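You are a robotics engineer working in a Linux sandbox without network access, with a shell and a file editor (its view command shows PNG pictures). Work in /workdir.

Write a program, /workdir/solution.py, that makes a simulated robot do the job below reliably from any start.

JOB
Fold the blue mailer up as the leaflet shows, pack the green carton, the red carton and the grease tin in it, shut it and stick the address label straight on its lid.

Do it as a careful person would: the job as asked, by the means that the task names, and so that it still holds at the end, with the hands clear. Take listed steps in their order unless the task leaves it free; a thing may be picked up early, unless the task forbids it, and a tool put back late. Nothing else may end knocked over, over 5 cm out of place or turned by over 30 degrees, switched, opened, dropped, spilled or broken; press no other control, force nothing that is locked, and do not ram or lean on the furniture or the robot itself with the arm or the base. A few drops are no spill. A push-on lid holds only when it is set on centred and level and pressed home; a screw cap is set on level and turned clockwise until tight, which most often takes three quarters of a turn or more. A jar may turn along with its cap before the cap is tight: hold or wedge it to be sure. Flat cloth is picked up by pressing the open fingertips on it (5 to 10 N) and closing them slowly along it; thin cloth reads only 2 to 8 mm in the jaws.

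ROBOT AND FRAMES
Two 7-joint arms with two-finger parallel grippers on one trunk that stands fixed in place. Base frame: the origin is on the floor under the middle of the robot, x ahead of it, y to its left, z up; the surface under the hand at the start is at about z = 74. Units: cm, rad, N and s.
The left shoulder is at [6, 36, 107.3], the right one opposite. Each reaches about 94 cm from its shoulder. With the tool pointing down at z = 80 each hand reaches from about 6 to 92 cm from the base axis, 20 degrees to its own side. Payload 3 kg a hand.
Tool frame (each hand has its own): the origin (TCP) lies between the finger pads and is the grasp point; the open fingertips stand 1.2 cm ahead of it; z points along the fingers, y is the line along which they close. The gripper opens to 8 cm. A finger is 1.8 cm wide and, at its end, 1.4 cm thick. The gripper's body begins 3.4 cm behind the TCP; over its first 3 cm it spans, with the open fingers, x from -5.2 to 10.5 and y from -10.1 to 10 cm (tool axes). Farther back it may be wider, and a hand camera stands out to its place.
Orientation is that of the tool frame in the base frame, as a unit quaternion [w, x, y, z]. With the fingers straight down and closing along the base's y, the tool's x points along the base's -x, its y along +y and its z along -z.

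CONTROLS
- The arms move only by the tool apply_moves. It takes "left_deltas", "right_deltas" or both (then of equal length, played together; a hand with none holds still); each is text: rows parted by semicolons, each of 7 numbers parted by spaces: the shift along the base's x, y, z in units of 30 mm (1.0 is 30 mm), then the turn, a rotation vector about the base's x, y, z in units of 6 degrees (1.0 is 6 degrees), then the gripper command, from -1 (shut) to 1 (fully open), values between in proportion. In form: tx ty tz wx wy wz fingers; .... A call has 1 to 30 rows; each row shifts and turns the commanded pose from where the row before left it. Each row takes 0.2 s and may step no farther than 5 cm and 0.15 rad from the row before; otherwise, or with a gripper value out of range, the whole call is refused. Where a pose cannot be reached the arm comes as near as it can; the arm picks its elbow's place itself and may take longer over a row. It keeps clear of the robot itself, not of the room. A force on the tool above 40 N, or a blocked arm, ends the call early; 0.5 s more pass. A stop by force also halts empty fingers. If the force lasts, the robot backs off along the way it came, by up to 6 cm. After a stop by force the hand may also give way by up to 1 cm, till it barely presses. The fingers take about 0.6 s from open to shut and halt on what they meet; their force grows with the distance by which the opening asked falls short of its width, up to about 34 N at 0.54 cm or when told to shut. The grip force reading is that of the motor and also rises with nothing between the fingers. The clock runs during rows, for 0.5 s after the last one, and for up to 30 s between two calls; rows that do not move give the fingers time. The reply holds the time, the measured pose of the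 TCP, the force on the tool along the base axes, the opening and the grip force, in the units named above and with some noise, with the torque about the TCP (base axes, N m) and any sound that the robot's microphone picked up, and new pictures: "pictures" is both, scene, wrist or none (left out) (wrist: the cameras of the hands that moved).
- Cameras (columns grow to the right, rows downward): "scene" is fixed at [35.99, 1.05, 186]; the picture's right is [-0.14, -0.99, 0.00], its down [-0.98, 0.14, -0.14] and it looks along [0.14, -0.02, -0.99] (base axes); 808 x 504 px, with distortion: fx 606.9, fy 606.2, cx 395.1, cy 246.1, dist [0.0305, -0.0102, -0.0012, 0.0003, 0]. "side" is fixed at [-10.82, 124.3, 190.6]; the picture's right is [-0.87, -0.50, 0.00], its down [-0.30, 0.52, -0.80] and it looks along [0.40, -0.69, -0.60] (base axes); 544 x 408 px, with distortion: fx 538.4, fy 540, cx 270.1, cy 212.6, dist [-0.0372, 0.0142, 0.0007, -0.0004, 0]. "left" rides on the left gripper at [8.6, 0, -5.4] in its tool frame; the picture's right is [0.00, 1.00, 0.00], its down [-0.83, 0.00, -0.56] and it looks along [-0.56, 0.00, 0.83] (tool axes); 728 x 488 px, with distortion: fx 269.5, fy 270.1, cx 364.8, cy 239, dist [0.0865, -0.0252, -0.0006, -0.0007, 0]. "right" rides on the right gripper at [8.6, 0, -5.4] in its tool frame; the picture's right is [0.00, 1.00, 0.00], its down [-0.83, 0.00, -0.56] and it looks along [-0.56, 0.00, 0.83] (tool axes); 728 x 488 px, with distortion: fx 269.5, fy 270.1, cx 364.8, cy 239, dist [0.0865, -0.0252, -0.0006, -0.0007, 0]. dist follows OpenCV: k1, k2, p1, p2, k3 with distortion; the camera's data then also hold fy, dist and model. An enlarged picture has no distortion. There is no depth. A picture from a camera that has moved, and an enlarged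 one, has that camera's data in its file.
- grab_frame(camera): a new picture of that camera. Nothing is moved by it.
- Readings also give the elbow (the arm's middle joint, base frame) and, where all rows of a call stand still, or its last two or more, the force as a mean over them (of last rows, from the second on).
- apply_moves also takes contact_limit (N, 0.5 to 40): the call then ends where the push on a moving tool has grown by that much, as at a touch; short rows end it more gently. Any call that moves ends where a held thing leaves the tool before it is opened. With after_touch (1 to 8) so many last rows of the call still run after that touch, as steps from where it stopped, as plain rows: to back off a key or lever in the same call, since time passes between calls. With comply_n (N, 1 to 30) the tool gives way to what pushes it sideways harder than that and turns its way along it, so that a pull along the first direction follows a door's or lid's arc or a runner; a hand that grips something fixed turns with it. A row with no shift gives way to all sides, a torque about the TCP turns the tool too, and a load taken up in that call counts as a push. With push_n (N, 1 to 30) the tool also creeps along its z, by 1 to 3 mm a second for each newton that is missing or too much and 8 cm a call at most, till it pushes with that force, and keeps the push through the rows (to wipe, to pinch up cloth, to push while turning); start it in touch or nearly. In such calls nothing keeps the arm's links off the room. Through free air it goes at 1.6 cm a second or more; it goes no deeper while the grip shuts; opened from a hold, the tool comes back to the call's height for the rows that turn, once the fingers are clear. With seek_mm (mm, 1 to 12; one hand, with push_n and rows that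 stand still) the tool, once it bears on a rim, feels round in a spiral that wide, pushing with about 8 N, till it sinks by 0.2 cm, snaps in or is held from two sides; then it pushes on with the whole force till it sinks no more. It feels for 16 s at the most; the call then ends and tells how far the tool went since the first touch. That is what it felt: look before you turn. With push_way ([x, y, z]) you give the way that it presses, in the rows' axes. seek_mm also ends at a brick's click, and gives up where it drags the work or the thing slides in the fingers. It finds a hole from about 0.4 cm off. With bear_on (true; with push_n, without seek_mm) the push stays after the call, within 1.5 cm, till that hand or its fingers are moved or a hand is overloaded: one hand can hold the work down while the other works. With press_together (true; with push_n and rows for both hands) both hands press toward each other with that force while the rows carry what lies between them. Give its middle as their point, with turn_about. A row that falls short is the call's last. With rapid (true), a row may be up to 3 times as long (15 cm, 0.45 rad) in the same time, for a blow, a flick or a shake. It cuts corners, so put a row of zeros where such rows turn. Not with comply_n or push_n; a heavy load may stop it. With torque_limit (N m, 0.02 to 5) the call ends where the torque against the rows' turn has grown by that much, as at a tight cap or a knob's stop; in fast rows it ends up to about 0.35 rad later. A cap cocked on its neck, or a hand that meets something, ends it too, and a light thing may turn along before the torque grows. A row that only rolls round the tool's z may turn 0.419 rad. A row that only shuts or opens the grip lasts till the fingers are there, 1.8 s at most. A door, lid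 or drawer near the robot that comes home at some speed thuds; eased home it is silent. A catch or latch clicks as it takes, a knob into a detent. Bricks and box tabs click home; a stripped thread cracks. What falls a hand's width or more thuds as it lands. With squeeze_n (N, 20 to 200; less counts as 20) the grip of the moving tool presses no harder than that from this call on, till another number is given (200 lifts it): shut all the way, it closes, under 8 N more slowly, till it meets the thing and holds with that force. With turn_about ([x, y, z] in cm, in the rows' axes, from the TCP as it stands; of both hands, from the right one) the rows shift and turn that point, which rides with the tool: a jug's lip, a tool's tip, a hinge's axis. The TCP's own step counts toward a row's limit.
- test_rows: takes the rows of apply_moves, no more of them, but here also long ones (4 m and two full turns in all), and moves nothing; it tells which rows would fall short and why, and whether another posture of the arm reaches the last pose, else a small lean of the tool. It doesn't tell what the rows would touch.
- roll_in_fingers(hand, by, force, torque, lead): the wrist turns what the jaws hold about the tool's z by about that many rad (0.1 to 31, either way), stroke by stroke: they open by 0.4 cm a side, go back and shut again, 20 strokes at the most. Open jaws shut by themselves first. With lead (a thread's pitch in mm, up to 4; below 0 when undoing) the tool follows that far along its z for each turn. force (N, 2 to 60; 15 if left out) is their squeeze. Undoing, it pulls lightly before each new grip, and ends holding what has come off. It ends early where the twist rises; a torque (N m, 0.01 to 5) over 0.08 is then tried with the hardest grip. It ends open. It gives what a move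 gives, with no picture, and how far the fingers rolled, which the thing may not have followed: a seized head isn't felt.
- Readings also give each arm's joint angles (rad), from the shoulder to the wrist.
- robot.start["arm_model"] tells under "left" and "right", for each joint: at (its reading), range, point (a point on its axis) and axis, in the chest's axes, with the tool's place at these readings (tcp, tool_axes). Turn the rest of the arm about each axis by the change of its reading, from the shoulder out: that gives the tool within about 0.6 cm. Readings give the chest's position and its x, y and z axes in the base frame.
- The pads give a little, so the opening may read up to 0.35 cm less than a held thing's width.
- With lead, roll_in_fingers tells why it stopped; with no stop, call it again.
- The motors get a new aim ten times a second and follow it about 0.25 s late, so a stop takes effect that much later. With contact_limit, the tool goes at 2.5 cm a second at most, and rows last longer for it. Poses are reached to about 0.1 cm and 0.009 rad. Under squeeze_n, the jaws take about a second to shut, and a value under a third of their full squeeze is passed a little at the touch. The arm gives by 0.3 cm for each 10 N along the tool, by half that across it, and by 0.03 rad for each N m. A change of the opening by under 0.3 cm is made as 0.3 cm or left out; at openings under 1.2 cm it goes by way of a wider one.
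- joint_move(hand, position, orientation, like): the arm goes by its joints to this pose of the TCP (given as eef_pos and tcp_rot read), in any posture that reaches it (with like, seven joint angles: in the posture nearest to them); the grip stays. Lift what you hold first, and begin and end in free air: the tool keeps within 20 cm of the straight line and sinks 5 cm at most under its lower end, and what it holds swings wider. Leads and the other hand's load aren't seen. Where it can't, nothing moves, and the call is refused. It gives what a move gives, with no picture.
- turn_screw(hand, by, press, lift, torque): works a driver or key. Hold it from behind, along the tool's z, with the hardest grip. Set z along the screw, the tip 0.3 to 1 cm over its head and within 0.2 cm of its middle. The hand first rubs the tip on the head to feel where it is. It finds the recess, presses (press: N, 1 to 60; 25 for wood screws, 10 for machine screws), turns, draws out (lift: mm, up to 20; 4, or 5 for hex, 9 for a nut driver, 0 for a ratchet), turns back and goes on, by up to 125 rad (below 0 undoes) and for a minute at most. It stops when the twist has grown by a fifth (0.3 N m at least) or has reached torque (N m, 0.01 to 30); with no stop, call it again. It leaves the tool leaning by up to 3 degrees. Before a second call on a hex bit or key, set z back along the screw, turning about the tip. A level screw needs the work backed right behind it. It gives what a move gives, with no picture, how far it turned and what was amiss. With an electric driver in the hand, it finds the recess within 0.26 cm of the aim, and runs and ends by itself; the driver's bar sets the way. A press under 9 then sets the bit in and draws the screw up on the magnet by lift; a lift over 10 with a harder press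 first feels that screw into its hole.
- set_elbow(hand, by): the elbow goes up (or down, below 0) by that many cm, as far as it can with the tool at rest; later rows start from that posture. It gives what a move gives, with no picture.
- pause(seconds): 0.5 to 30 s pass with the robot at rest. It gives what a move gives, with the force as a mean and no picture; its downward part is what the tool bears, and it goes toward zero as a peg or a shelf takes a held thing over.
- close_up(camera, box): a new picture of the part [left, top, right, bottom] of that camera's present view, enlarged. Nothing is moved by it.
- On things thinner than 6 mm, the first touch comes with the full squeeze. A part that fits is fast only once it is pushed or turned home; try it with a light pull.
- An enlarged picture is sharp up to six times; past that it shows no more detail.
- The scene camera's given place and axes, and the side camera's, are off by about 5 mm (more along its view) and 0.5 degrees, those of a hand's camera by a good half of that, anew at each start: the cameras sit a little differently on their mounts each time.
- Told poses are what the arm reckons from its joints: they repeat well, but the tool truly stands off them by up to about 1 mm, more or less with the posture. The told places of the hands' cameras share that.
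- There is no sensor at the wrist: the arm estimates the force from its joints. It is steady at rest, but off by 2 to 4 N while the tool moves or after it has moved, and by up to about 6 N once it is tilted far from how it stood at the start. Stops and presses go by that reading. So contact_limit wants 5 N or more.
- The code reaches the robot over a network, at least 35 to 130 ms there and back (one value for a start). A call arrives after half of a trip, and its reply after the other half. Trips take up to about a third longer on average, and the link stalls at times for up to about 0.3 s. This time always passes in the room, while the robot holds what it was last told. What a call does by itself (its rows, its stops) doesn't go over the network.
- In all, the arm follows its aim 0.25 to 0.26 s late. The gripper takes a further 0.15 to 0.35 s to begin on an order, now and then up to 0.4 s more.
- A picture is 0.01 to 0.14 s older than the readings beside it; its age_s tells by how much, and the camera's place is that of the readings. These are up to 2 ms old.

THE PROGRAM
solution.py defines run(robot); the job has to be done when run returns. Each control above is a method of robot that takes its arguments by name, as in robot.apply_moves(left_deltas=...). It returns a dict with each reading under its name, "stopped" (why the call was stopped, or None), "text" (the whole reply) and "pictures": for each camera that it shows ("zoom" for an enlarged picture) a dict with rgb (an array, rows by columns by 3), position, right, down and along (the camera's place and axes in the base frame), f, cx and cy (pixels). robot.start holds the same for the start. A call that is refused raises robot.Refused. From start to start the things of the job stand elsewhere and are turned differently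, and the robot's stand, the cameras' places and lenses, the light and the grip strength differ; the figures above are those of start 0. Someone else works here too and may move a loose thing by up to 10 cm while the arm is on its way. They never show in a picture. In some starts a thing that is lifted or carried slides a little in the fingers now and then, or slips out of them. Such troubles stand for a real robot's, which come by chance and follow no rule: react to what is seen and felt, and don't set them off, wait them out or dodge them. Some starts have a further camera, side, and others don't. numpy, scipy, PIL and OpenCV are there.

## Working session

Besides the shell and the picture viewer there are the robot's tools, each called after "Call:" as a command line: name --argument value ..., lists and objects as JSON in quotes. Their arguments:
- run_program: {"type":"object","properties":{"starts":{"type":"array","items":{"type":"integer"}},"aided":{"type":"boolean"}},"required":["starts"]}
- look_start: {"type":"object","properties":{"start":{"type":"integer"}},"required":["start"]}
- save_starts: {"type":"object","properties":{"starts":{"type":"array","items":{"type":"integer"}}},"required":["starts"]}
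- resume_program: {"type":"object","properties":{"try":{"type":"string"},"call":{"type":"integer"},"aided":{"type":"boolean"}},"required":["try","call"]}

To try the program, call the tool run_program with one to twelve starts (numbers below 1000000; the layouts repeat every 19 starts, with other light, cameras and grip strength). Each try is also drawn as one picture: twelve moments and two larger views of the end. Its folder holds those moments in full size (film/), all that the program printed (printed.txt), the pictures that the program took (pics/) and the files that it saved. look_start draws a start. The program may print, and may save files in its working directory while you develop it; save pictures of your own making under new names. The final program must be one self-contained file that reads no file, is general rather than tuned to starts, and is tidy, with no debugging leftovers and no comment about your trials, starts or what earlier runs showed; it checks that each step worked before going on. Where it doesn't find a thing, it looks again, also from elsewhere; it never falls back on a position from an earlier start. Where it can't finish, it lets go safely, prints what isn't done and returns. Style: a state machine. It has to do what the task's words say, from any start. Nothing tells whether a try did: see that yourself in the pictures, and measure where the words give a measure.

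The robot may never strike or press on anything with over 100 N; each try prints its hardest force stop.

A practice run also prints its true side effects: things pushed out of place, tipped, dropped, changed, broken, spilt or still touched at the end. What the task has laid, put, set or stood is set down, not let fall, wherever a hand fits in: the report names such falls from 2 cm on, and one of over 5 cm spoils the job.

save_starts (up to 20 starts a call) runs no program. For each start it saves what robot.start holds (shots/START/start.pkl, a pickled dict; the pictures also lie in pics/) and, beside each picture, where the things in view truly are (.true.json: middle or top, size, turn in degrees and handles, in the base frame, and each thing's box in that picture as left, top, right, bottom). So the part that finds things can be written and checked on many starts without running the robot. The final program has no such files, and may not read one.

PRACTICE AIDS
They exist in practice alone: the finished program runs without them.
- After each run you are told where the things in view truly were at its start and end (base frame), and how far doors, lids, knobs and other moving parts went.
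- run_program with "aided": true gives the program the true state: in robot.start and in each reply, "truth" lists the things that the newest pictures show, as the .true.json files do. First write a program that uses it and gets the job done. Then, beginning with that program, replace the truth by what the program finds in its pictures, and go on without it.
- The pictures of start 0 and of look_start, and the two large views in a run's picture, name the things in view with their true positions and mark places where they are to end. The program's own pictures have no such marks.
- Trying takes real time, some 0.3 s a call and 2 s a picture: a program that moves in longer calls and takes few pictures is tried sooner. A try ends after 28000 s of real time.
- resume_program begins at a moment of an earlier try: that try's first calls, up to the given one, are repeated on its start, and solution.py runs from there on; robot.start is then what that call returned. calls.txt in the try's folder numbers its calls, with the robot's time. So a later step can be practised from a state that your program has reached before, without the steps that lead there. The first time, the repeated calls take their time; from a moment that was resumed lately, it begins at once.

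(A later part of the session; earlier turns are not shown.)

Call:
run_program --starts '[19,20,21,22,24,26,27,31]' --aided true

```text
start 19: the program ran to its end; ended at 860 s after 581 calls; force stops 0; side effects: order filters was dropped, not set down; red carton was let fall 11 cm into its place; picture: runs/125_start19/film.png
truly, at the start (base frame, cm): blue mailer middle [46.0, 2.7, 74.1], turned -73.0 degrees; green carton middle [63.1, 35.1, 75.6], turned -100.0 degrees; blue mailer inside top [46.3, 2.9, 74.3], turned -73.0 degrees; red carton middle [55.4, 36.4, 75.6], turned -100.0 degrees; grease tin middle [47.9, 37.7, 75.6], turned -100.0 degrees; address label middle [48.1, -36.6, 81.5], turned -85.0 degrees; order board middle [55.2, 36.4, 74.4], turned -100.0 degrees; orange towel middle [64.8, 56.0, 75.9], its own corners [[61.8, 51.2, 74.3], [56.2, 59.6, 74.3], [59.7, 60.9, 78.0], [77.1, 47.5, 74.3]], 36% lying open; blue mailer left lid wing middle [59.8, 18.9, 74.1], turned to 0.0 degrees (shut 90.0, open 0.0); blue mailer right back ear middle [58.1, -6.1, 74.1], turned to 0.0 degrees (shut 90.0, open 0.0); blue mailer right inner wall middle [52.2, -17.1, 74.1], turned to 0.0 degrees (shut 90.0, open 0.0); blue mailer right wall top middle [51.0, -13.6, 74.1], turned to 0.0 degrees (shut 90.0, open 0.0); blue mailer right outer wall middle [49.9, -10.0, 74.1], turned to -0.0 degrees (shut 90.0, open 0.0); blue mailer left back ear middle [50.9, 16.9, 74.1], turned to 0.0 degrees (shut 90.0, open 0.0); blue mailer right lid wing middle [66.5, -2.7, 74.1], turned to 0.0 degrees (shut 90.0, open 0.0); blue mailer left inner wall middle [39.8, 22.6, 74.1], turned to 0.0 degrees (shut 90.0, open 0.0)
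truly, at the end (base frame, cm): blue mailer middle [63.0, -13.0, 74.1], turned -90.0 degrees; green carton middle [63.6, -15.8, 75.1], turned -179.0 degrees; blue mailer inside top [63.4, -13.0, 74.3], turned -90.0 degrees; red carton middle [64.4, -7.2, 75.1], turned -180.0 degrees; grease tin middle [47.2, 16.1, 74.8], turned 19.0 degrees; address label middle [48.1, -36.6, 81.5], turned -85.0 degrees; blue mailer right lid wing middle [68.7, -24.2, 86.5], turned to 1.3 degrees (shut 90.0, open 0.0); blue mailer tuck flap middle [68.6, -13.0, 95.1], turned to 1.0 degrees (shut 90.0, open 0.0); label feeder middle [52.4, -36.2, 77.7], turned -85.0 degrees; blue mailer right wall top middle [63.0, -22.5, 81.1], turned to 84.8 degrees (shut 90.0, open 0.0); order board middle [55.2, 36.4, 74.4], turned -100.0 degrees; blue mailer right front ear middle [59.9, -22.5, 77.5], turned to 89.5 degrees (shut 90.0, open 0.0); blue mailer right outer wall middle [63.0, -22.9, 77.6], turned to 89.6 degrees (shut 90.0, open 0.0); blue mailer right inner wall middle [63.0, -22.1, 77.7], turned to 94.6 degrees (shut 90.0, open 0.0); blue mailer lid middle [68.7, -13.0, 86.5], turned to 0.6 degrees (shut 90.0, open 0.0); blue mailer right back ear middle [66.2, -22.5, 77.5], turned to 89.5 degrees (shut 90.0, open 0.0)
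truly, parts that move: blue mailer left lid wing turns from 90 (shut) to 0 (open) degrees: 0 at the start, 0 to 0.2 on the way, 0.1 at the end; blue mailer right back ear turns from 90 (shut) to 0 (open) degrees: 0 at the start, -1.2 to 144.6 on the way, 89.5 at the end; blue mailer right inner wall turns from 90 (shut) to 0 (open) degrees: 0 at the start, -0.1 to 102.6 on the way, 94.6 at the end; blue mailer right wall top turns from 90 (shut) to 0 (open) degrees: 0 at the start, 0 to 97.9 on the way, 84.8 at the end; blue mailer right outer wall turns from 90 (shut) to 0 (open) degrees: -0 at the start, -0 to 90.4 on the way, 89.6 at the end; blue mailer left back ear turns from 90 (shut) to 0 (open) degrees: 0 at the start, -2.8 to 138.4 on the way, 89.5 at the end; blue mailer right lid wing turns from 90 (shut) to 0 (open) degrees: 0 at the start, 0 to 3.5 on the way, 1.3 at the end; blue mailer left inner wall turns from 90 (shut) to 0 (open) degrees: 0 at the start, 0 to 112.5 on the way, 98.5 at the end
place: the green carton has slipped (dev)
place: the red carton has slipped (dev)
place: the grease tin has slipped (dev)
pick: the grease tin is not seen
pick: the grease tin is not seen
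pick: the grease tin is not seen
pick: the grease tin is not seen
pick: the grease tin is not seen
pick: the grease tin is not seen
pick: the grease tin is not seen
pick: the grease tin is not seen
pick: the grease tin is not seen
pick: the grease tin is not seen
pick: the grease tin is not seen
pick: the grease tin is not seen
pick: the grease tin is not seen
Not done: pack the grease tin, shut the lid, stick the label

start 20: the program ran to its end; ended at 751 s after 407 calls; force stops 0; side effects: none; picture: runs/125_start20/film.png
truly, at the start (base frame, cm): blue mailer middle [43.3, -1.0, 74.1], turned -92.0 degrees; green carton middle [49.1, 29.9, 75.6], turned -87.0 degrees; blue mailer inside top [43.7, -1.0, 74.3], turned -92.0 degrees; red carton middle [41.3, 29.6, 75.6], turned -87.0 degrees; grease tin middle [33.7, 29.2, 75.6], turned -87.0 degrees; address label middle [39.4, -39.8, 81.5], turned -73.0 degrees; blue mailer left inner wall middle [44.2, 19.8, 74.1], turned to 0.0 degrees (shut 90.0, open 0.0); order board middle [41.1, 29.6, 74.4], turned -87.0 degrees; blue mailer left wall top middle [44.0, 16.0, 74.1], turned to 0.0 degrees (shut 90.0, open 0.0); blue mailer left outer wall middle [43.9, 12.3, 74.1], turned to -0.0 degrees (shut 90.0, open 0.0); blue mailer left back ear middle [52.8, 10.6, 74.1], turned to 0.0 degrees (shut 90.0, open 0.0); blue mailer left lid wing middle [61.8, 9.5, 74.1], turned to 0.0 degrees (shut 90.0, open 0.0); blue mailer right lid wing middle [60.9, -13.0, 74.1], turned to 0.0 degrees (shut 90.0, open 0.0); blue mailer left front ear middle [34.9, 11.3, 74.1], turned to -0.0 degrees (shut 90.0, open 0.0); blue mailer right back ear middle [51.8, -13.4, 74.1], turned to 0.0 degrees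 (shut 90.0, open 0.0); blue mailer lid middle [61.3, -1.8, 74.1], turned to -0.0 degrees (shut 90.0, open 0.0)
truly, at the end (base frame, cm): blue mailer middle [56.0, 0.1, 74.1], turned -90.0 degrees; green carton middle [56.6, -2.8, 75.1], turned -1.0 degrees; blue mailer inside top [56.4, 0.1, 74.3], turned -90.0 degrees; red carton middle [56.7, 2.9, 75.1], turned -1.0 degrees; grease tin middle [55.6, 0.0, 76.7], turned -89.0 degrees; address label middle [39.4, -39.9, 81.5], turned -73.0 degrees; label feeder middle [43.5, -38.6, 77.7], turned -73.0 degrees; orange towel middle [59.7, 51.0, 75.9], its own corners [[56.8, 46.2, 74.3], [51.1, 54.6, 74.3], [54.7, 55.9, 78.0], [72.1, 42.6, 74.3]], 36% lying open; blue mailer right lid wing middle [59.2, -8.5, 86.6], turned to 92.1 degrees (shut 90.0, open 0.0); blue mailer left lid wing middle [59.3, 8.6, 86.6], turned to 94.9 degrees (shut 90.0, open 0.0); order board middle [41.1, 29.6, 74.4], turned -87.0 degrees; blue mailer left wall top middle [56.0, 9.6, 81.1], turned to 81.6 degrees (shut 90.0, open 0.0); blue mailer right wall top middle [55.9, -9.4, 81.1], turned to 80.9 degrees (shut 90.0, open 0.0); teal swim shirt middle [63.7, -62.9, 77.2], its own corners (two of the hem, then the upper outer ends) [[71.6, -62.4, 74.1], [64.4, -63.3, 74.1], [58.8, -53.1, 74.1], [69.2, -70.6, 74.1]], the middle of its top edge [55.3, -60.7, 74.5], 21% lying open; blue mailer tuck flap middle [62.0, 0.1, 95.1], turned to 1.0 degrees (shut 90.0, open 0.0); blue mailer left outer wall middle [56.0, 10.0, 77.6], turned to 89.7 degrees (shut 90.0, open 0.0)
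truly, parts that move: blue mailer left inner wall turns from 90 (shut) to 0 (open) degrees: 0 at the start, 0 to 110.1 on the way, 97.8 at the end; blue mailer left wall top turns from 90 (shut) to 0 (open) degrees: 0 at the start, -0.6 to 98 on the way, 81.6 at the end; blue mailer left outer wall turns from 90 (shut) to 0 (open) degrees: -0 at the start, -0 to 90.4 on the way, 89.7 at the end; blue mailer left back ear turns from 90 (shut) to 0 (open) degrees: 0 at the start, -3 to 141.4 on the way, 89.5 at the end; blue mailer left lid wing turns from 90 (shut) to 0 (open) degrees: 0 at the start, 0 to 160.8 on the way, 94.9 at the end; blue mailer right lid wing turns from 90 (shut) to 0 (open) degrees: 0 at the start, 0 to 158.4 on the way, 92.1 at the end; blue mailer left front ear turns from 90 (shut) to 0 (open) degrees: -0 at the start, -26.4 to 130.8 on the way, 89.5 at the end; blue mailer right back ear turns from 90 (shut) to 0 (open) degrees: 0 at the start, -1.2 to 143.1 on the way, 89.5 at the end
place: the green carton has slipped (dev)
place: the red carton has slipped (dev)
place: the grease tin has slipped (dev)
Not done: shut the lid, stick the label

start 21: the program ran to its end; ended at 725 s after 400 calls; force stops 0; side effects: none; picture: runs/125_start21/film.png
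truly, at the start (base frame, cm): blue mailer middle [50.7, -6.4, 74.1], turned -97.0 degrees; green carton middle [51.4, 27.6, 75.6], turned 86.0 degrees; blue mailer inside top [51.1, -6.5, 74.3], turned -97.0 degrees; red carton middle [59.2, 26.9, 75.6], turned 86.0 degrees; grease tin middle [66.8, 26.3, 75.6], turned 86.0 degrees; address label middle [62.2, -43.7, 81.5], turned -81.0 degrees; order board middle [59.4, 26.9, 74.4], turned 86.0 degrees; blue mailer right back ear middle [58.3, -19.4, 74.1], turned to 0.0 degrees (shut 90.0, open 0.0); blue mailer back wall middle [59.8, -7.5, 74.1], turned to -0.0 degrees (shut 90.0, open 0.0); blue mailer right lid wing middle [67.4, -19.7, 74.1], turned to 0.0 degrees (shut 90.0, open 0.0); blue mailer right outer wall middle [49.2, -19.6, 74.1], turned to -0.0 degrees (shut 90.0, open 0.0); blue mailer lid middle [68.7, -8.5, 74.1], turned to -0.0 degrees (shut 90.0, open 0.0); orange towel middle [74.8, 46.0, 75.9], its own corners [[71.8, 41.2, 74.3], [66.2, 49.6, 74.3], [69.7, 50.9, 78.0], [87.1, 37.5, 74.3]], 36% lying open; blue mailer right wall top middle [48.8, -23.4, 74.1], turned to 0.0 degrees (shut 90.0, open 0.0); blue mailer left inner wall middle [53.1, 14.2, 74.1], turned to 0.0 degrees (shut 90.0, open 0.0); blue mailer right inner wall middle [48.3, -27.1, 74.1], turned to 0.0 degrees (shut 90.0, open 0.0)
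truly, at the end (base frame, cm): blue mailer middle [56.8, -1.9, 74.1], turned -90.0 degrees; green carton middle [57.5, -4.7, 75.1], turned 179.0 degrees; blue mailer inside top [57.2, -1.9, 74.3], turned -90.0 degrees; red carton middle [57.5, 0.8, 75.1], turned -180.0 degrees; grease tin middle [56.6, -2.0, 76.7], turned 89.0 degrees; address label middle [62.2, -43.7, 81.5], turned -81.0 degrees; label feeder middle [66.4, -43.0, 77.7], turned -81.0 degrees; blue mailer right lid wing middle [60.1, -10.5, 86.6], turned to 92.6 degrees (shut 90.0, open 0.0); order board middle [59.4, 26.9, 74.4], turned 86.0 degrees; orange towel middle [74.8, 46.0, 75.9], its own corners [[71.8, 41.2, 74.3], [66.2, 49.6, 74.3], [69.7, 50.9, 78.0], [87.1, 37.5, 74.3]], 36% lying open; blue mailer right wall top middle [56.8, -11.5, 81.1], turned to 82.1 degrees (shut 90.0, open 0.0); blue mailer left lid wing middle [60.2, 6.6, 86.6], turned to 93.3 degrees (shut 90.0, open 0.0); blue mailer tuck flap middle [62.9, -2.0, 95.1], turned to 1.0 degrees (shut 90.0, open 0.0); blue mailer right outer wall middle [56.8, -11.8, 77.6], turned to 89.6 degrees (shut 90.0, open 0.0); blue mailer right back ear middle [60.0, -11.5, 77.5], turned to 89.5 degrees (shut 90.0, open 0.0); blue mailer right inner wall middle [56.8, -11.1, 77.7], turned to 97.2 degrees (shut 90.0, open 0.0)
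truly, parts that move: blue mailer right back ear turns from 90 (shut) to 0 (open) degrees: 0 at the start, -1.2 to 144.4 on the way, 89.5 at the end; blue mailer back wall turns from 90 (shut) to 0 (open) degrees: -0 at the start, -0 to 90.3 on the way, 89.5 at the end; blue mailer right lid wing turns from 90 (shut) to 0 (open) degrees: 0 at the start, 0 to 158.3 on the way, 92.6 at the end; blue mailer right outer wall turns from 90 (shut) to 0 (open) degrees: -0 at the start, -0 to 90.3 on the way, 89.6 at the end; blue mailer lid turns from 90 (shut) to 0 (open) degrees: -0 at the start, -2.4 to 12.6 on the way, -1.3 at the end; blue mailer right wall top turns from 90 (shut) to 0 (open) degrees: 0 at the start, 0 to 97.9 on the way, 82.1 at the end; blue mailer left inner wall turns from 90 (shut) to 0 (open) degrees: 0 at the start, 0 to 108.4 on the way, 97.3 at the end; blue mailer right inner wall turns from 90 (shut) to 0 (open) degrees: 0 at the start, 0 to 111 on the way, 97.2 at the end
place: the green carton has slipped out of the left hand
place: the red carton has slipped (dev)
place: the grease tin has slipped (dev)
Not done: shut the lid, stick the label

start 22: the program ran to its end; ended at 740 s after 422 calls; force stops 0; side effects: none; picture: runs/125_start22/film.png
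truly, at the start (base frame, cm): blue mailer middle [35.5, 7.5, 74.1], turned -100.0 degrees; green carton middle [50.4, 41.0, 75.6], turned -81.0 degrees; blue mailer inside top [35.9, 7.5, 74.3], turned -100.0 degrees; red carton middle [42.7, 39.8, 75.6], turned -81.0 degrees; grease tin middle [35.2, 38.7, 75.6], turned -81.0 degrees; address label middle [45.2, -31.0, 81.5], turned -99.0 degrees; order board middle [42.5, 39.8, 74.4], turned -81.0 degrees; blue mailer right lid wing middle [51.3, -6.7, 74.1], turned to 0.0 degrees (shut 90.0, open 0.0); blue mailer lid middle [53.3, 4.4, 74.1], turned to -0.0 degrees (shut 90.0, open 0.0); blue mailer tuck flap middle [61.8, 2.8, 74.1], turned to -0.0 degrees (shut 90.0, open 0.0); blue mailer right back ear middle [42.3, -5.9, 74.1], turned to 0.0 degrees (shut 90.0, open 0.0); blue mailer left inner wall middle [39.2, 28.0, 74.1], turned to 0.0 degrees (shut 90.0, open 0.0); blue mailer back wall middle [44.5, 5.9, 74.1], turned to -0.0 degrees (shut 90.0, open 0.0); blue mailer left wall top middle [38.6, 24.4, 74.1], turned to 0.0 degrees (shut 90.0, open 0.0); blue mailer left lid wing middle [55.3, 15.4, 74.1], turned to 0.0 degrees (shut 90.0, open 0.0); orange towel middle [59.8, 61.0, 75.9], its own corners [[56.8, 56.2, 74.3], [51.2, 64.6, 74.3], [54.7, 65.9, 78.0], [72.1, 52.5, 74.3]], 36% lying open
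truly, at the end (base frame, cm): blue mailer middle [56.9, 0.2, 74.1], turned -90.0 degrees; green carton middle [57.7, -2.8, 75.1], turned 0.0 degrees; blue mailer inside top [57.3, 0.2, 74.3], turned -90.0 degrees; red carton middle [57.7, 2.9, 75.1], turned 1.0 degrees; grease tin middle [56.6, 0.0, 76.7], turned -163.0 degrees; address label middle [45.2, -31.0, 81.5], turned -99.0 degrees; label feeder middle [49.5, -31.6, 77.7], turned -99.0 degrees; teal swim shirt middle [63.7, -52.9, 77.2], its own corners (two of the hem, then the upper outer ends) [[71.6, -52.5, 74.1], [64.4, -53.3, 74.1], [58.8, -43.1, 74.1], [69.2, -60.6, 74.1]], the middle of its top edge [55.3, -50.7, 74.5], 21% lying open; blue mailer left lid wing middle [60.2, 8.7, 86.6], turned to 94.2 degrees (shut 90.0, open 0.0); blue mailer right lid wing middle [60.3, -8.4, 86.6], turned to 92.7 degrees (shut 90.0, open 0.0); order board middle [42.5, 39.8, 74.4], turned -81.0 degrees; blue mailer left wall top middle [56.9, 9.7, 81.1], turned to 80.6 degrees (shut 90.0, open 0.0); blue mailer right wall top middle [57.0, -9.4, 81.1], turned to 81.2 degrees (shut 90.0, open 0.0); orange towel middle [59.8, 61.0, 75.9], its own corners [[56.8, 56.2, 74.3], [51.2, 64.6, 74.3], [54.7, 65.9, 78.0], [72.1, 52.5, 74.3]], 36% lying open; blue mailer tuck flap middle [63.0, 0.2, 95.1], turned to 1.0 degrees (shut 90.0, open 0.0); blue mailer left outer wall middle [56.9, 10.0, 77.6], turned to 89.7 degrees (shut 90.0, open 0.0)
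truly, parts that move: blue mailer right lid wing turns from 90 (shut) to 0 (open) degrees: 0 at the start, 0 to 158.3 on the way, 92.7 at the end; blue mailer lid turns from 90 (shut) to 0 (open) degrees: -0 at the start, -2.2 to 12.8 on the way, -1.3 at the end; blue mailer tuck flap turns from 90 (shut) to 0 (open) degrees: -0 at the start, -0 to 3.5 on the way, 1 at the end; blue mailer right back ear turns from 90 (shut) to 0 (open) degrees: 0 at the start, -1.2 to 145.8 on the way, 89.5 at the end; blue mailer left inner wall turns from 90 (shut) to 0 (open) degrees: 0 at the start, 0 to 110.7 on the way, 98.8 at the end; blue mailer back wall turns from 90 (shut) to 0 (open) degrees: -0 at the start, -0 to 90.8 on the way, 89.7 at the end; blue mailer left wall top turns from 90 (shut) to 0 (open) degrees: 0 at the start, -0.5 to 97.8 on the way, 80.6 at the end; blue mailer left lid wing turns from 90 (shut) to 0 (open) degrees: 0 at the start, 0 to 158.9 on the way, 94.2 at the end
place: the green carton has slipped (dev)
place: the green carton has slipped out of the left hand
pick: the red carton has slipped out of the left hand
place: the red carton has slipped (dev)
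place: the grease tin has slipped out of the left hand
Not done: shut the lid, stick the label

start 24: the program ran to its end; ended at 787 s after 524 calls; force stops 13, the hardest at 57 N; side effects: order tin was dropped, not set down; grease tin was let fall 10 cm into its place; picture: runs/125_start24/film.png
truly, at the start (base frame, cm): blue mailer middle [46.9, 9.5, 74.1], turned -95.0 degrees; green carton middle [51.8, 42.3, 75.6], turned 82.0 degrees; blue mailer inside top [47.3, 9.4, 74.3], turned -95.0 degrees; red carton middle [59.5, 41.2, 75.6], turned 82.0 degrees; grease tin middle [67.0, 40.2, 75.6], turned 82.0 degrees; address label middle [48.2, -30.2, 81.5], turned -97.0 degrees; order board middle [59.7, 41.2, 74.4], turned 82.0 degrees; blue mailer right back ear middle [54.8, -3.3, 74.1], turned to 0.0 degrees (shut 90.0, open 0.0); blue mailer right lid wing middle [63.9, -3.3, 74.1], turned to 0.0 degrees (shut 90.0, open 0.0); blue mailer left inner wall middle [48.7, 30.2, 74.1], turned to 0.0 degrees (shut 90.0, open 0.0); blue mailer right wall top middle [45.5, -7.6, 74.1], turned to 0.0 degrees (shut 90.0, open 0.0); blue mailer right inner wall middle [45.1, -11.3, 74.1], turned to 0.0 degrees (shut 90.0, open 0.0); blue mailer right outer wall middle [45.8, -3.8, 74.1], turned to -0.0 degrees (shut 90.0, open 0.0); blue mailer left wall top middle [48.3, 26.5, 74.1], turned to 0.0 degrees (shut 90.0, open 0.0); label feeder middle [52.5, -30.7, 77.7], turned -97.0 degrees; blue mailer left outer wall middle [48.0, 22.7, 74.1], turned to -0.0 degrees (shut 90.0, open 0.0)
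truly, at the end (base frame, cm): blue mailer middle [61.2, -1.6, 74.1], turned -90.0 degrees; green carton middle [61.9, -4.5, 75.1], turned 0.0 degrees; blue mailer inside top [61.6, -1.6, 74.3], turned -90.0 degrees; red carton middle [56.4, 4.7, 78.3], turned 74.0 degrees; grease tin middle [53.9, 13.0, 74.8], turned -98.0 degrees; address label middle [48.2, -30.2, 81.5], turned -97.0 degrees; label feeder middle [52.5, -30.7, 77.7], turned -97.0 degrees; order board middle [59.7, 41.2, 74.4], turned 82.0 degrees; blue mailer right lid wing middle [66.9, -12.8, 86.5], turned to 1.2 degrees (shut 90.0, open 0.0); teal swim shirt middle [68.7, -52.9, 77.2], its own corners (two of the hem, then the upper outer ends) [[76.6, -52.5, 74.1], [69.4, -53.3, 74.1], [63.8, -43.1, 74.1], [74.2, -60.6, 74.1]], the middle of its top edge [60.3, -50.7, 74.5], 21% lying open; blue mailer left lid wing middle [66.8, 9.7, 86.5], turned to 0.0 degrees (shut 90.0, open 0.0); blue mailer right wall top middle [61.2, -11.1, 81.1], turned to 89.3 degrees (shut 90.0, open 0.0); blue mailer tuck flap middle [66.9, -1.6, 95.1], turned to 1.0 degrees (shut 90.0, open 0.0); orange towel middle [64.8, 61.0, 75.9], its own corners [[61.8, 56.2, 74.3], [56.2, 64.6, 74.3], [59.7, 65.9, 78.0], [77.1, 52.5, 74.3]], 36% lying open; blue mailer right outer wall middle [61.2, -11.4, 77.6], turned to 89.6 degrees (shut 90.0, open 0.0); blue mailer left wall top middle [61.1, 7.9, 81.1], turned to 89.9 degrees (shut 90.0, open 0.0)
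truly, parts that move: blue mailer right back ear turns from 90 (shut) to 0 (open) degrees: 0 at the start, -1.2 to 145.1 on the way, 89.5 at the end; blue mailer right lid wing turns from 90 (shut) to 0 (open) degrees: 0 at the start, 0 to 4.6 on the way, 1.2 at the end; blue mailer left inner wall turns from 90 (shut) to 0 (open) degrees: 0 at the start, 0 to 110 on the way, 89.5 at the end; blue mailer right wall top turns from 90 (shut) to 0 (open) degrees: 0 at the start, 0 to 98.7 on the way, 89.3 at the end; blue mailer right inner wall turns from 90 (shut) to 0 (open) degrees: 0 at the start, 0 to 108.7 on the way, 89.7 at the end; blue mailer right outer wall turns from 90 (shut) to 0 (open) degrees: -0 at the start, -0 to 90.3 on the way, 89.6 at the end; blue mailer left wall top turns from 90 (shut) to 0 (open) degrees: 0 at the start, -0.5 to 98 on the way, 89.9 at the end; blue mailer left outer wall turns from 90 (shut) to 0 (open) degrees: -0 at the start, -0 to 90.4 on the way, 89.6 at the end
place: the green carton has slipped (dev)
place: the red carton has slipped (dev)
place: the grease tin has slipped (dev)
pick: stopped in row 5 (left hand): the force on the tool passed its limit at 50 N (the readings are from after the stop); the commanded pose is now the measured one
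pick: the mailer is not in the left hand
pick: stopped in row 6 (left hand): the force on the tool passed its limit at 45 N (the readings are from after the stop); the commanded pose is now the measured one
pick: stopped in row 6 (left hand): the force on the tool passed its limit at 46 N (the readings are from after the stop); the commanded pose is now the measured one
pick: stopped in row 4 (left hand): the force on the tool passed its limit at 40 N (the readings are from after the stop); the commanded pose is now the measured one
pick: stopped in row 6 (left hand): the force on the tool passed its limit at 49 N (the readings are from after the stop); the commanded pose is now the measured one
pick: stopped in row 4 (left hand): the force on the tool passed its limit at 40 N (the readings are from after the stop); the commanded pose is now the measured one
pick: stopped in row 4 (left hand): the force on the tool passed its limit at 40 N (the readings are from after the stop); the commanded pose is now the measured one
pick: stopped in row 4 (left hand): the force on the tool passed its limit at 40 N (the readings are from after the stop); the commanded pose is now the measured one
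pick: stopped in row 6 (left hand): the force on the tool passed its limit at 57 N (the readings are from after the stop); the commanded pose is now the measured one
pick: stopped in row 4 (left hand): the force on the tool passed its limit at 40 N (the readings are from after the stop); the commanded pose is now the measured one
pick: stopped in row 4 (left hand): the force on the tool passed its limit at 40 N (the readings are from after the stop); the commanded pose is now the measured one
pick: stopped in row 4 (left hand): the force on the tool passed its limit at 40 N (the readings are from after the stop); the commanded pose is now the measured one
pick: stopped in row 5 (left hand): the force on the tool passed its limit at 52 N (the readings are from after the stop); the commanded pose is now the measured one
Not done: pack the grease tin, shut the lid, stick the label

start 26: the program ran to its end; ended at 718 s after 420 calls; force stops 6, the hardest at 64 N; side effects: order kit was dropped, not set down; green carton was let fall 6 cm into its place; picture: runs/125_start26/film.png
truly, at the start (base frame, cm): blue mailer middle [51.0, 11.7, 74.1], turned -63.0 degrees; green carton middle [58.7, 44.0, 75.6], turned 79.0 degrees; blue mailer inside top [51.3, 11.9, 74.3], turned -63.0 degrees; red carton middle [66.3, 42.6, 75.6], turned 79.0 degrees; grease tin middle [73.8, 41.2, 75.6], turned 79.0 degrees; address label middle [49.0, -30.3, 81.5], turned -67.0 degrees; blue mailer right front ear middle [48.3, -3.1, 74.1], turned to -0.0 degrees (shut 90.0, open 0.0); blue mailer right wall top middle [58.6, -3.6, 74.1], turned to 0.0 degrees (shut 90.0, open 0.0); blue mailer right outer wall middle [56.9, -0.2, 74.1], turned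 to -0.0 degrees (shut 90.0, open 0.0); blue mailer right inner wall middle [60.3, -6.9, 74.1], turned to 0.0 degrees (shut 90.0, open 0.0); blue mailer right back ear middle [64.4, 4.9, 74.1], turned to 0.0 degrees (shut 90.0, open 0.0); blue mailer front wall middle [42.9, 7.6, 74.1], turned to 0.0 degrees (shut 90.0, open 0.0); label feeder middle [52.9, -28.7, 77.7], turned -67.0 degrees; blue mailer back wall middle [59.1, 15.8, 74.1], turned to -0.0 degrees (shut 90.0, open 0.0); blue mailer right lid wing middle [72.1, 9.7, 74.1], turned to 0.0 degrees (shut 90.0, open 0.0); blue mailer left back ear middle [53.6, 26.4, 74.1], turned to 0.0 degrees (shut 90.0, open 0.0)
truly, at the end (base frame, cm): blue mailer middle [63.4, 1.0, 74.1], turned -88.0 degrees; green carton middle [56.7, 6.2, 78.0], turned 1.0 degrees; blue mailer inside top [63.8, 1.0, 74.3], turned -88.0 degrees; red carton middle [66.3, 42.6, 75.6], turned 79.0 degrees; grease tin middle [73.8, 41.2, 75.6], turned 79.0 degrees; address label middle [49.0, -30.3, 81.5], turned -67.0 degrees; label feeder middle [52.9, -28.7, 77.7], turned -67.0 degrees; order board middle [66.5, 42.5, 74.4], turned 79.0 degrees; blue mailer left lid wing middle [68.8, 12.5, 86.5], turned to 0.0 degrees (shut 90.0, open 0.0); blue mailer right lid wing middle [69.4, -10.1, 86.5], turned to 1.1 degrees (shut 90.0, open 0.0); teal swim shirt middle [73.7, -52.9, 77.2], its own corners (two of the hem, then the upper outer ends) [[81.6, -52.4, 74.1], [74.4, -53.3, 74.1], [68.8, -43.1, 74.1], [79.2, -60.6, 74.1]], the middle of its top edge [65.3, -50.7, 74.5], 21% lying open; blue mailer left wall top middle [63.2, 10.6, 81.1], turned to 87.2 degrees (shut 90.0, open 0.0); blue mailer right wall top middle [63.7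, -8.5, 81.1], turned to 82.8 degrees (shut 90.0, open 0.0); blue mailer tuck flap middle [69.1, 1.2, 95.1], turned to 1.0 degrees (shut 90.0, open 0.0); blue mailer left outer wall middle [63.1, 10.9, 77.6], turned to 89.6 degrees (shut 90.0, open 0.0); blue mailer left front ear middle [60.0, 10.4, 77.5], turned to 89.5 degrees (shut 90.0, open 0.0)
truly, parts that move: blue mailer right front ear turns from 90 (shut) to 0 (open) degrees: -0 at the start, -23.6 to 133.4 on the way, 89.5 at the end; blue mailer right wall top turns from 90 (shut) to 0 (open) degrees: 0 at the start, 0 to 98.6 on the way, 82.8 at the end; blue mailer right outer wall turns from 90 (shut) to 0 (open) degrees: -0 at the start, -0 to 90.4 on the way, 89.6 at the end; blue mailer right inner wall turns from 90 (shut) to 0 (open) degrees: 0 at the start, 0 to 111.8 on the way, 96.6 at the end; blue mailer right back ear turns from 90 (shut) to 0 (open) degrees: 0 at the start, -1.2 to 144.6 on the way, 89.5 at the end; blue mailer front wall turns from 90 (shut) to 0 (open) degrees: 0 at the start, 0 to 145.1 on the way, 89.8 at the end; blue mailer back wall turns from 90 (shut) to 0 (open) degrees: -0 at the start, -0 to 90.9 on the way, 89.8 at the end; blue mailer right lid wing turns from 90 (shut) to 0 (open) degrees: 0 at the start, 0 to 2.5 on the way, 1.1 at the end
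place: the green carton has slipped (dev)
pick: stopped in row 6 (left hand): the force on the tool passed its limit at 63 N (the readings are from after the stop); the commanded pose is now the measured one
pick: stopped in row 6 (left hand): the force on the tool passed its limit at 57 N (the readings are from after the stop); the commanded pose is now the measured one
pick: stopped in row 6 (left hand): the force on the tool passed its limit at 45 N (the readings are from after the stop); the commanded pose is now the measured one
pick: stopped in row 6 (left hand): the force on the tool passed its limit at 63 N (the readings are from after the stop); the commanded pose is now the measured one
pick: stopped in row 6 (left hand): the force on the tool passed its limit at 64 N (the readings are from after the stop); the commanded pose is now the measured one
pick: stopped in row 6 (left hand): the force on the tool passed its limit at 63 N (the readings are from after the stop); the commanded pose is now the measured one
pick: the mailer is not in the left hand
pick: the mailer is not in the left hand
pick: the mailer is not in the left hand
pick: the mailer is not in the left hand
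pick: the mailer is not in the left hand
pick: the mailer is not in the left hand
pick: the mailer is not in the left hand
pick: the mailer is not in the left hand
Not done: pack the green carton, pack the red carton, pack the grease tin, shut the lid, stick the label

start 27: the program ran to its end; ended at 753 s after 424 calls; force stops 0; side effects: order kit was dropped, not set down; green carton was let fall 13 cm into its place; picture: runs/125_start27/film.png
truly, at the start (base frame, cm): blue mailer middle [56.4, 8.1, 74.1], turned -94.0 degrees; green carton middle [58.7, 38.4, 75.6], turned -177.0 degrees; blue mailer inside top [56.8, 8.0, 74.3], turned -94.0 degrees; red carton middle [58.3, 46.2, 75.6], turned -177.0 degrees; grease tin middle [57.9, 53.8, 75.6], turned -177.0 degrees; address label middle [64.0, -29.9, 81.5], turned -85.0 degrees; blue mailer right front ear middle [46.6, -3.2, 74.1], turned to -0.0 degrees (shut 90.0, open 0.0); blue mailer right outer wall middle [55.5, -5.2, 74.1], turned to -0.0 degrees (shut 90.0, open 0.0); blue mailer right wall top middle [55.2, -9.0, 74.1], turned to 0.0 degrees (shut 90.0, open 0.0); blue mailer right inner wall middle [54.9, -12.7, 74.1], turned to 0.0 degrees (shut 90.0, open 0.0); blue mailer front wall middle [47.4, 8.7, 74.1], turned to 0.0 degrees (shut 90.0, open 0.0); order board middle [58.3, 46.4, 74.4], turned -177.0 degrees; blue mailer right back ear middle [64.5, -4.6, 74.1], turned to 0.0 degrees (shut 90.0, open 0.0); blue mailer left inner wall middle [58.0, 28.8, 74.1], turned to 0.0 degrees (shut 90.0, open 0.0); blue mailer left front ear middle [48.4, 20.7, 74.1], turned to -0.0 degrees (shut 90.0, open 0.0); blue mailer left wall top middle [57.7, 25.1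, 74.1], turned to 0.0 degrees (shut 90.0, open 0.0)
truly, at the end (base frame, cm): blue mailer middle [57.0, -0.1, 74.1], turned -91.0 degrees; green carton middle [58.5, 4.6, 75.1], turned 0.0 degrees; blue mailer inside top [57.4, -0.1, 74.3], turned -91.0 degrees; red carton middle [57.7, 2.7, 76.7], turned 180.0 degrees; grease tin middle [56.9, -2.4, 76.8], turned 179.0 degrees; address label middle [64.0, -29.9, 81.5], turned -85.0 degrees; label feeder middle [68.3, -29.5, 77.7], turned -85.0 degrees; order board middle [58.3, 46.4, 74.4], turned -177.0 degrees; blue mailer right lid wing middle [60.1, -8.8, 86.6], turned to 92.2 degrees (shut 90.0, open 0.0); blue mailer left lid wing middle [60.4, 8.4, 86.6], turned to 93.3 degrees (shut 90.0, open 0.0); blue mailer left wall top middle [57.1, 9.4, 81.1], turned to 81.5 degrees (shut 90.0, open 0.0); blue mailer right wall top middle [56.8, -9.6, 81.1], turned to 83.2 degrees (shut 90.0, open 0.0); teal swim shirt middle [78.7, -52.9, 77.2], its own corners (two of the hem, then the upper outer ends) [[86.6, -52.5, 74.1], [79.4, -53.3, 74.1], [73.8, -43.1, 74.1], [84.2, -60.6, 74.1]], the middle of its top edge [70.3, -50.7, 74.5], 21% lying open; blue mailer tuck flap middle [63.1, -0.2, 95.1], turned to 1.0 degrees (shut 90.0, open 0.0); blue mailer left outer wall middle [57.1, 9.8, 77.6], turned to 89.7 degrees (shut 90.0, open 0.0); blue mailer right outer wall middle [56.8, -9.9, 77.6], turned to 89.6 degrees (shut 90.0, open 0.0)
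truly, parts that move: blue mailer right front ear turns from 90 (shut) to 0 (open) degrees: -0 at the start, -19.4 to 130.6 on the way, 89.5 at the end; blue mailer right outer wall turns from 90 (shut) to 0 (open) degrees: -0 at the start, -0 to 90.4 on the way, 89.6 at the end; blue mailer right wall top turns from 90 (shut) to 0 (open) degrees: 0 at the start, 0 to 96.8 on the way, 83.2 at the end; blue mailer right inner wall turns from 90 (shut) to 0 (open) degrees: 0 at the start, 0 to 106 on the way, 96.1 at the end; blue mailer front wall turns from 90 (shut) to 0 (open) degrees: 0 at the start, 0 to 143.5 on the way, 89.5 at the end; blue mailer right back ear turns from 90 (shut) to 0 (open) degrees: 0 at the start, -1.2 to 143.9 on the way, 89.5 at the end; blue mailer left inner wall turns from 90 (shut) to 0 (open) degrees: 0 at the start, 0 to 110.6 on the way, 97.9 at the end; blue mailer left front ear turns from 90 (shut) to 0 (open) degrees: -0 at the start, -19.4 to 130.9 on the way, 89.5 at the end
place: the green carton has slipped (dev)
place: the red carton has slipped (dev)
place: the grease tin has slipped (dev)
Not done: shut the lid, stick the label

start 31: the program ran to its end; ended at 632 s after 325 calls; force stops 0; side effects: order filters was dropped, not set down; order tin was dropped, not set down; red carton was let fall 12 cm into its place; grease tin was let fall 9 cm into its place; picture: runs/125_start31/film.png
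truly, at the start (base frame, cm): blue mailer middle [55.1, -4.8, 74.1], turned -95.0 degrees; green carton middle [49.8, 25.7, 75.6], turned 96.0 degrees; blue mailer inside top [55.5, -4.8, 74.3], turned -95.0 degrees; red carton middle [57.5, 26.5, 75.6], turned 96.0 degrees; grease tin middle [65.1, 27.2, 75.6], turned 96.0 degrees; address label middle [56.4, -44.8, 81.5], turned -79.0 degrees; blue mailer right outer wall middle [53.9, -18.0, 74.1], turned to -0.0 degrees (shut 90.0, open 0.0); blue mailer right front ear middle [45.1, -16.0, 74.1], turned to -0.0 degrees (shut 90.0, open 0.0); blue mailer right wall top middle [53.6, -21.8, 74.1], turned to 0.0 degrees (shut 90.0, open 0.0); blue mailer right inner wall middle [53.3, -25.5, 74.1], turned to 0.0 degrees (shut 90.0, open 0.0); order board middle [57.7, 26.5, 74.4], turned 96.0 degrees; blue mailer left inner wall middle [56.9, 16.0, 74.1], turned to 0.0 degrees (shut 90.0, open 0.0); blue mailer front wall middle [46.0, -4.0, 74.1], turned to 0.0 degrees (shut 90.0, open 0.0); blue mailer right back ear middle [63.0, -17.5, 74.1], turned to 0.0 degrees (shut 90.0, open 0.0); blue mailer left wall top middle [56.6, 12.3, 74.1], turned to 0.0 degrees (shut 90.0, open 0.0); blue mailer back wall middle [64.2, -5.6, 74.1], turned to -0.0 degrees (shut 90.0, open 0.0)
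truly, at the end (base frame, cm): blue mailer middle [57.7, -6.5, 74.1], turned -91.0 degrees; green carton middle [58.5, -9.2, 75.1], turned 179.0 degrees; blue mailer inside top [58.1, -6.5, 74.3], turned -91.0 degrees; red carton middle [59.1, -2.1, 75.1], turned 0.0 degrees; grease tin middle [50.3, 4.5, 76.6], turned -110.0 degrees; address label middle [56.4, -44.8, 81.5], turned -79.0 degrees; label feeder middle [60.6, -44.0, 77.7], turned -79.0 degrees; blue mailer right lid wing middle [60.9, -15.1, 86.6], turned to 94.0 degrees (shut 90.0, open 0.0); blue mailer tuck flap middle [63.7, -6.6, 95.1], turned to 1.0 degrees (shut 90.0, open 0.0); blue mailer right wall top middle [57.6, -16.0, 81.1], turned to 84.7 degrees (shut 90.0, open 0.0); order board middle [57.7, 26.3, 74.4], turned 96.0 degrees; orange towel middle [74.8, 46.0, 75.9], its own corners [[71.8, 41.2, 74.3], [66.2, 49.6, 74.3], [69.7, 50.9, 78.0], [87.1, 37.5, 74.3]], 36% lying open; blue mailer right outer wall middle [57.6, -16.3, 77.6], turned to 89.6 degrees (shut 90.0, open 0.0); blue mailer right inner wall middle [57.6, -15.6, 77.7], turned to 94.7 degrees (shut 90.0, open 0.0); blue mailer right back ear middle [60.8, -16.0, 77.5], turned to 89.5 degrees (shut 90.0, open 0.0); blue mailer right front ear middle [54.5, -16.0, 77.5], turned to 89.5 degrees (shut 90.0, open 0.0)
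truly, parts that move: blue mailer right outer wall turns from 90 (shut) to 0 (open) degrees: -0 at the start, -0 to 90.4 on the way, 89.6 at the end; blue mailer right front ear turns from 90 (shut) to 0 (open) degrees: -0 at the start, -24.8 to 133.8 on the way, 89.5 at the end; blue mailer right wall top turns from 90 (shut) to 0 (open) degrees: 0 at the start, 0 to 97.9 on the way, 84.7 at the end; blue mailer right inner wall turns from 90 (shut) to 0 (open) degrees: 0 at the start, 0 to 102.6 on the way, 94.7 at the end; blue mailer left inner wall turns from 90 (shut) to 0 (open) degrees: 0 at the start, 0 to 109.6 on the way, 96.6 at the end; blue mailer front wall turns from 90 (shut) to 0 (open) degrees: 0 at the start, 0 to 145.5 on the way, 89.7 at the end; blue mailer right back ear turns from 90 (shut) to 0 (open) degrees: 0 at the start, -1.2 to 145.5 on the way, 89.5 at the end; blue mailer left wall top turns from 90 (shut) to 0 (open) degrees: 0 at the start, -0.6 to 98.3 on the way, 82.7 at the end
place: the green carton has slipped (dev)
place: the red carton has slipped (dev)
place: the grease tin has slipped (dev)
Not done: shut the lid, stick the label
```

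```bash
cd /workdir; grep -l 'slipped out' runs/*/log.txt | while read f; do grep -n 'TROUBLE.*\(carton\|tin\) has slipped out' $f | while IFS=: read n rest; do echo "$f: $rest"; sed -n "$((n-3)),$((n-1))p" $f | grep -v '^STATE' | cut -c1-200; sed -n "$n,\$p" $f | grep -m2 'FIND' | cut -c1-170; done; done 2>/dev/null | head -90
```

```text
runs/104_start34/log.txt: TROUBLE the red carton has slipped out of the left hand
== place call 195
REFUSED the red carton has slipped out of the left hand
      FIND red carton 3 None ([50.8, 14.6, 74.8], 180.0, 0)
      FIND red carton 5 (array([50.78, 14.64, 75.74]), np.float64(-180.3)) ([50.8, 14.6, 74.8], 180.0, 0)
runs/105_start21/log.txt: TROUBLE the grease tin has slipped out of the left hand
== place call 220
REFUSED the grease tin has slipped out of the left hand
      FIND grease tin 3 None ([49.3, 18.7, 74.8], -106.0, 0)
      FIND grease tin 5 None ([49.3, 18.7, 74.8], -106.0, 0)
runs/105_start25/log.txt: TROUBLE the grease tin has slipped out of the left hand
== place call 229
REFUSED the grease tin has slipped out of the left hand
      FIND grease tin 3 (array([64.8 , 42.7 , 76.55]), np.float64(-68.0)) ([64.9, 42.8, 75.6], -67.0, 0)
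      FIND grease tin 2 (array([64.85, 42.76, 76.42]), np.float64(-67.4)) ([64.9, 42.8, 75.6], -67.0, 0)
runs/120_start42/log.txt: TROUBLE the green carton has slipped out of the left hand
== place call 184
REFUSED the green carton has slipped out of the left hand
      FIND green carton 3 None ([52.5, 12.5, 76.5], 180.0, 90)
      FIND green carton 5 None ([52.5, 12.5, 76.5], 180.0, 90)
runs/125_start21/log.txt: TROUBLE the green carton has slipped out of the left hand
== place call 179
REFUSED the green carton has slipped out of the left hand
      FIND green carton 3 (array([48.45, 18.3 , 75.57]), -182.8, 1.5) ([48.6, 18.3, 74.8], 177.0, 0)
      FIND green carton 2 (array([48.56, 18.39, 75.39]), -183.2, 1.5) ([48.6, 18.3, 74.8], 177.0, 0)
runs/125_start22/log.txt: TROUBLE the green carton has slipped out of the left hand
      LOOK approach:1385<approach:2130<place:1747 [57.35, -3.41, -90.03] d=0.22 s=0.51 ERR=0.13 | 
#221 t=461 place:1748 | l e0.13 F0,0,0 o4.83 el29,23 
REFUSED the green carton has slipped out of the left hand
      FIND green carton 3 (array([57.56, -6.39, 76.98]), -0.7, 1.5) ([57.9, -6.4, 75.1], 0.0, 0)
      FIND red carton 3 (array([42.57, 39.78, 76.39]), -81.3, 1.5) ([42.7, 39.8, 75.6], -81.0, 0)
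runs/125_start22/log.txt: TROUBLE the red carton has slipped out of the left hand
#244 t=483 pick:1691 | l e0.05 F0,0,2 o6.18 el22,40 
#245 t=485 pick:1693 | l e0.06 F0,-1,2 o4.83 el22,40 
REFUSED the red carton has slipped out of the left hand
      FIND red carton 3 (array([42.69, 39.85, 76.39]), 278.4, 1.5) ([42.8, 39.9, 75.6], -82.0, 0)
      FIND red carton 2 (array([42.77, 39.81, 76.61]), -81.9, 1.5) ([42.8, 39.9, 75.6], -82.0, 0)
runs/125_start22/log.txt: TROUBLE the grease tin has slipped out of the left hand
== place call 336
REFUSED the grease tin has slipped out of the left hand
      FIND grease tin 3 (array([42.7 , 18.24, 76.2 ]), 15.0, 1.6) ([42.9, 18.4, 74.8], 16.0, 0)
      FIND grease tin 2 (array([42.7 , 18.24, 75.6 ]), 15.0, 1.6) ([42.9, 18.4, 74.8], 16.0, 0)
```

```bash
cd /workdir; for s in 19 20 21 22 24 26 27 31; do echo "-- $s"; grep -A45 'DROPPED' runs/125_start$s/log.txt | grep 'DROPPED\|FIND' | awk '/DROPPED/{k=0; print; next} k++<2' | cut -c1-160; done
```

```text
-- 19
DROPPED green carton u=9.1 tilt=50
      FIND green carton 3 (array([43.85, 10.13, 75.59]), 151.8, 1.5) ([44.0, 10.1, 74.8], 152.0, 180)
      FIND green carton 3 (array([43.86, 10.14, 75.56]), 151.8, 1.5) ([44.0, 10.1, 74.8], 152.0, 180)
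DROPPED red carton u=6.5 tilt=0
      FIND red carton 3 (array([63.87,  5.16, 75.84]), 0.0, 1.5) ([64.0, 5.2, 75.1], -180.0, 180)
      FIND grease tin 3 (array([47.75, 37.5 , 76.4 ]), 75.0, 1.6) ([47.9, 37.7, 75.6], -100.0, 0)
DROPPED grease tin u=10.7 tilt=0
      FIND grease tin 3 None ([47.2, 16.1, 74.8], 19.0, 180)
      FIND grease tin 2 None ([47.2, 16.1, 74.8], 19.0, 180)
-- 20
DROPPED green carton u=18.2 tilt=25
      FIND green carton 3 (array([47.72, 16.66, 75.7 ]), 1.5, 1.5) ([47.7, 16.8, 74.8], 2.0, 0)
      FIND green carton 3 (array([47.69, 16.66, 75.7 ]), 1.5, 1.5) ([47.7, 16.8, 74.8], 2.0, 0)
DROPPED red carton u=14.5 tilt=25
      FIND red carton 3 (array([50.81,  7.  , 75.88]), -1.2, 1.5) ([50.8, 7.2, 74.8], -1.0, 0)
      FIND red carton 3 (array([50.79,  7.03, 75.9 ]), -0.7, 1.5) ([50.8, 7.2, 74.8], -1.0, 0)
DROPPED grease tin u=17.5 tilt=0
      FIND grease tin 3 (array([53.17,  2.47, 76.2 ]), 90.0, 1.6) ([53.3, 2.7, 74.8], 92.0, 0)
      FIND grease tin 2 (array([53.17,  2.72, 75.6 ]), 90.0, 1.6) ([53.3, 2.7, 74.8], 92.0, 0)
-- 21
DROPPED red carton u=14.7 tilt=0
      FIND red carton 3 (array([50.02, 12.64, 75.69]), -179.9, 1.5) ([50.1, 12.6, 74.8], -180.0, 0)
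      FIND red carton 3 (array([50.01, 12.63, 75.62]), -179.9, 1.5) ([50.1, 12.6, 74.8], -180.0, 0)
DROPPED grease tin u=17.9 tilt=0
      FIND grease tin 3 (array([48.75,  7.54, 76.2 ]), 75.0, 1.6) ([49.0, 7.7, 74.8], -94.0, 0)
      FIND grease tin 3 (array([48.75,  7.54, 76.2 ]), 75.0, 1.6) ([49.0, 7.7, 74.8], -94.0, 0)
-- 22
DROPPED green carton u=19.4 tilt=50
      FIND green carton 3 (array([48.5 , 19.06, 75.64]), -0.8, 1.5) ([48.6, 19.1, 74.8], -1.0, 0)
      FIND green carton 3 (array([48.52, 19.06, 75.67]), -0.9, 1.5) ([48.6, 19.1, 74.8], -1.0, 0)
DROPPED red carton u=12.5 tilt=25
      FIND red carton 3 (array([51.61, 11.87, 75.65]), 11.4, 1.5) None
      FIND red carton 3 (array([51.61, 11.85, 75.65]), 11.4, 1.5) None
-- 24
DROPPED green carton u=9.6 tilt=25
      FIND green carton 3 (array([43.74, 12.22, 75.52]), 147.5, 1.5) ([43.8, 12.3, 74.8], -32.0, 180)
      FIND green carton 3 (array([43.75, 12.23, 75.54]), 147.7, 1.5) ([43.8, 12.3, 74.8], -32.0, 180)
DROPPED red carton u=7.3 tilt=0
      FIND red carton 3 (array([58.92,  5.44, 76.1 ]), -180.6, 1.5) ([57.2, 5.4, 81.9], -180.0, 2)
      FIND grease tin 3 (array([67. , 40. , 76.4]), 90.0, 1.6) ([67.0, 40.2, 75.6], 82.0, 0)
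DROPPED grease tin u=14.9 tilt=0
      FIND grease tin 3 (array([53.88, 13.83, 76.2 ]), 75.0, 1.6) ([53.9, 13.0, 74.8], -98.0, 0)
      FIND grease tin 3 (array([53.88, 13.58, 76.2 ]), 75.0, 1.6) ([53.9, 13.0, 74.8], -98.0, 0)
-- 26
DROPPED green carton u=7.9 tilt=25
      FIND green carton 3 (array([49.39,  6.36, 82.13]), 89.9, 8.0) ([49.5, 6.4, 78.0], 180.0, 90)
      FIND green carton 3 (array([49.46,  6.34, 81.97]), 90.7, 8.0) ([49.5, 6.4, 78.0], 0.0, 90)
-- 27
DROPPED green carton u=5.9 tilt=25
      FIND green carton 3 (array([58.38,  4.9 , 76.18]), -0.1, 1.5) ([58.5, 4.9, 75.1], 0.0, 180)
      FIND red carton 3 None ([58.3, 46.2, 75.6], -177.0, 0)
DROPPED red carton u=14.6 tilt=0
      FIND red carton 3 (array([50.12, 14.45, 75.74]), -180.1, 1.5) ([50.1, 14.4, 74.8], -180.0, 0)
      FIND red carton 3 (array([50.12, 14.47, 75.82]), -179.9, 1.5) ([50.1, 14.4, 74.8], -180.0, 0)
DROPPED grease tin u=17.2 tilt=0
      FIND grease tin 3 (array([49.76,  9.17, 76.2 ]), 0.0, 1.6) ([49.8, 9.1, 74.8], 3.0, 0)
      FIND grease tin 3 (array([49.76,  9.17, 76.2 ]), 0.0, 1.6) ([49.8, 9.1, 74.8], 3.0, 0)
-- 31
DROPPED green carton u=20.7 tilt=25
      FIND green carton 3 (array([48.29, 15.95, 75.58]), -186.7, 1.5) ([48.2, 15.9, 74.8], 173.0, 0)
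      FIND green carton 3 (array([48.29, 15.96, 75.56]), 172.9, 1.5) ([48.2, 15.9, 74.8], 173.0, 0)
DROPPED red carton u=6.3 tilt=50
      FIND red carton 3 (array([58.79, -2.05, 76.4 ]), -0.0, 1.5) ([58.8, -1.9, 75.1], 0.0, 180)
      FIND grease tin 3 (array([65.25, 27.  , 76.4 ]), 90.0, 1.6) ([65.0, 27.1, 75.6], 96.0, 0)
DROPPED grease tin u=12.1 tilt=0
      FIND grease tin 3 None ([50.2, 4.6, 76.6], -113.0, 67)
      FIND grease tin 2 (array([62.1 , -6.14, 76.2 ]), 135.0, 1.6) ([50.2, 4.6, 76.6], -113.0, 67)
```

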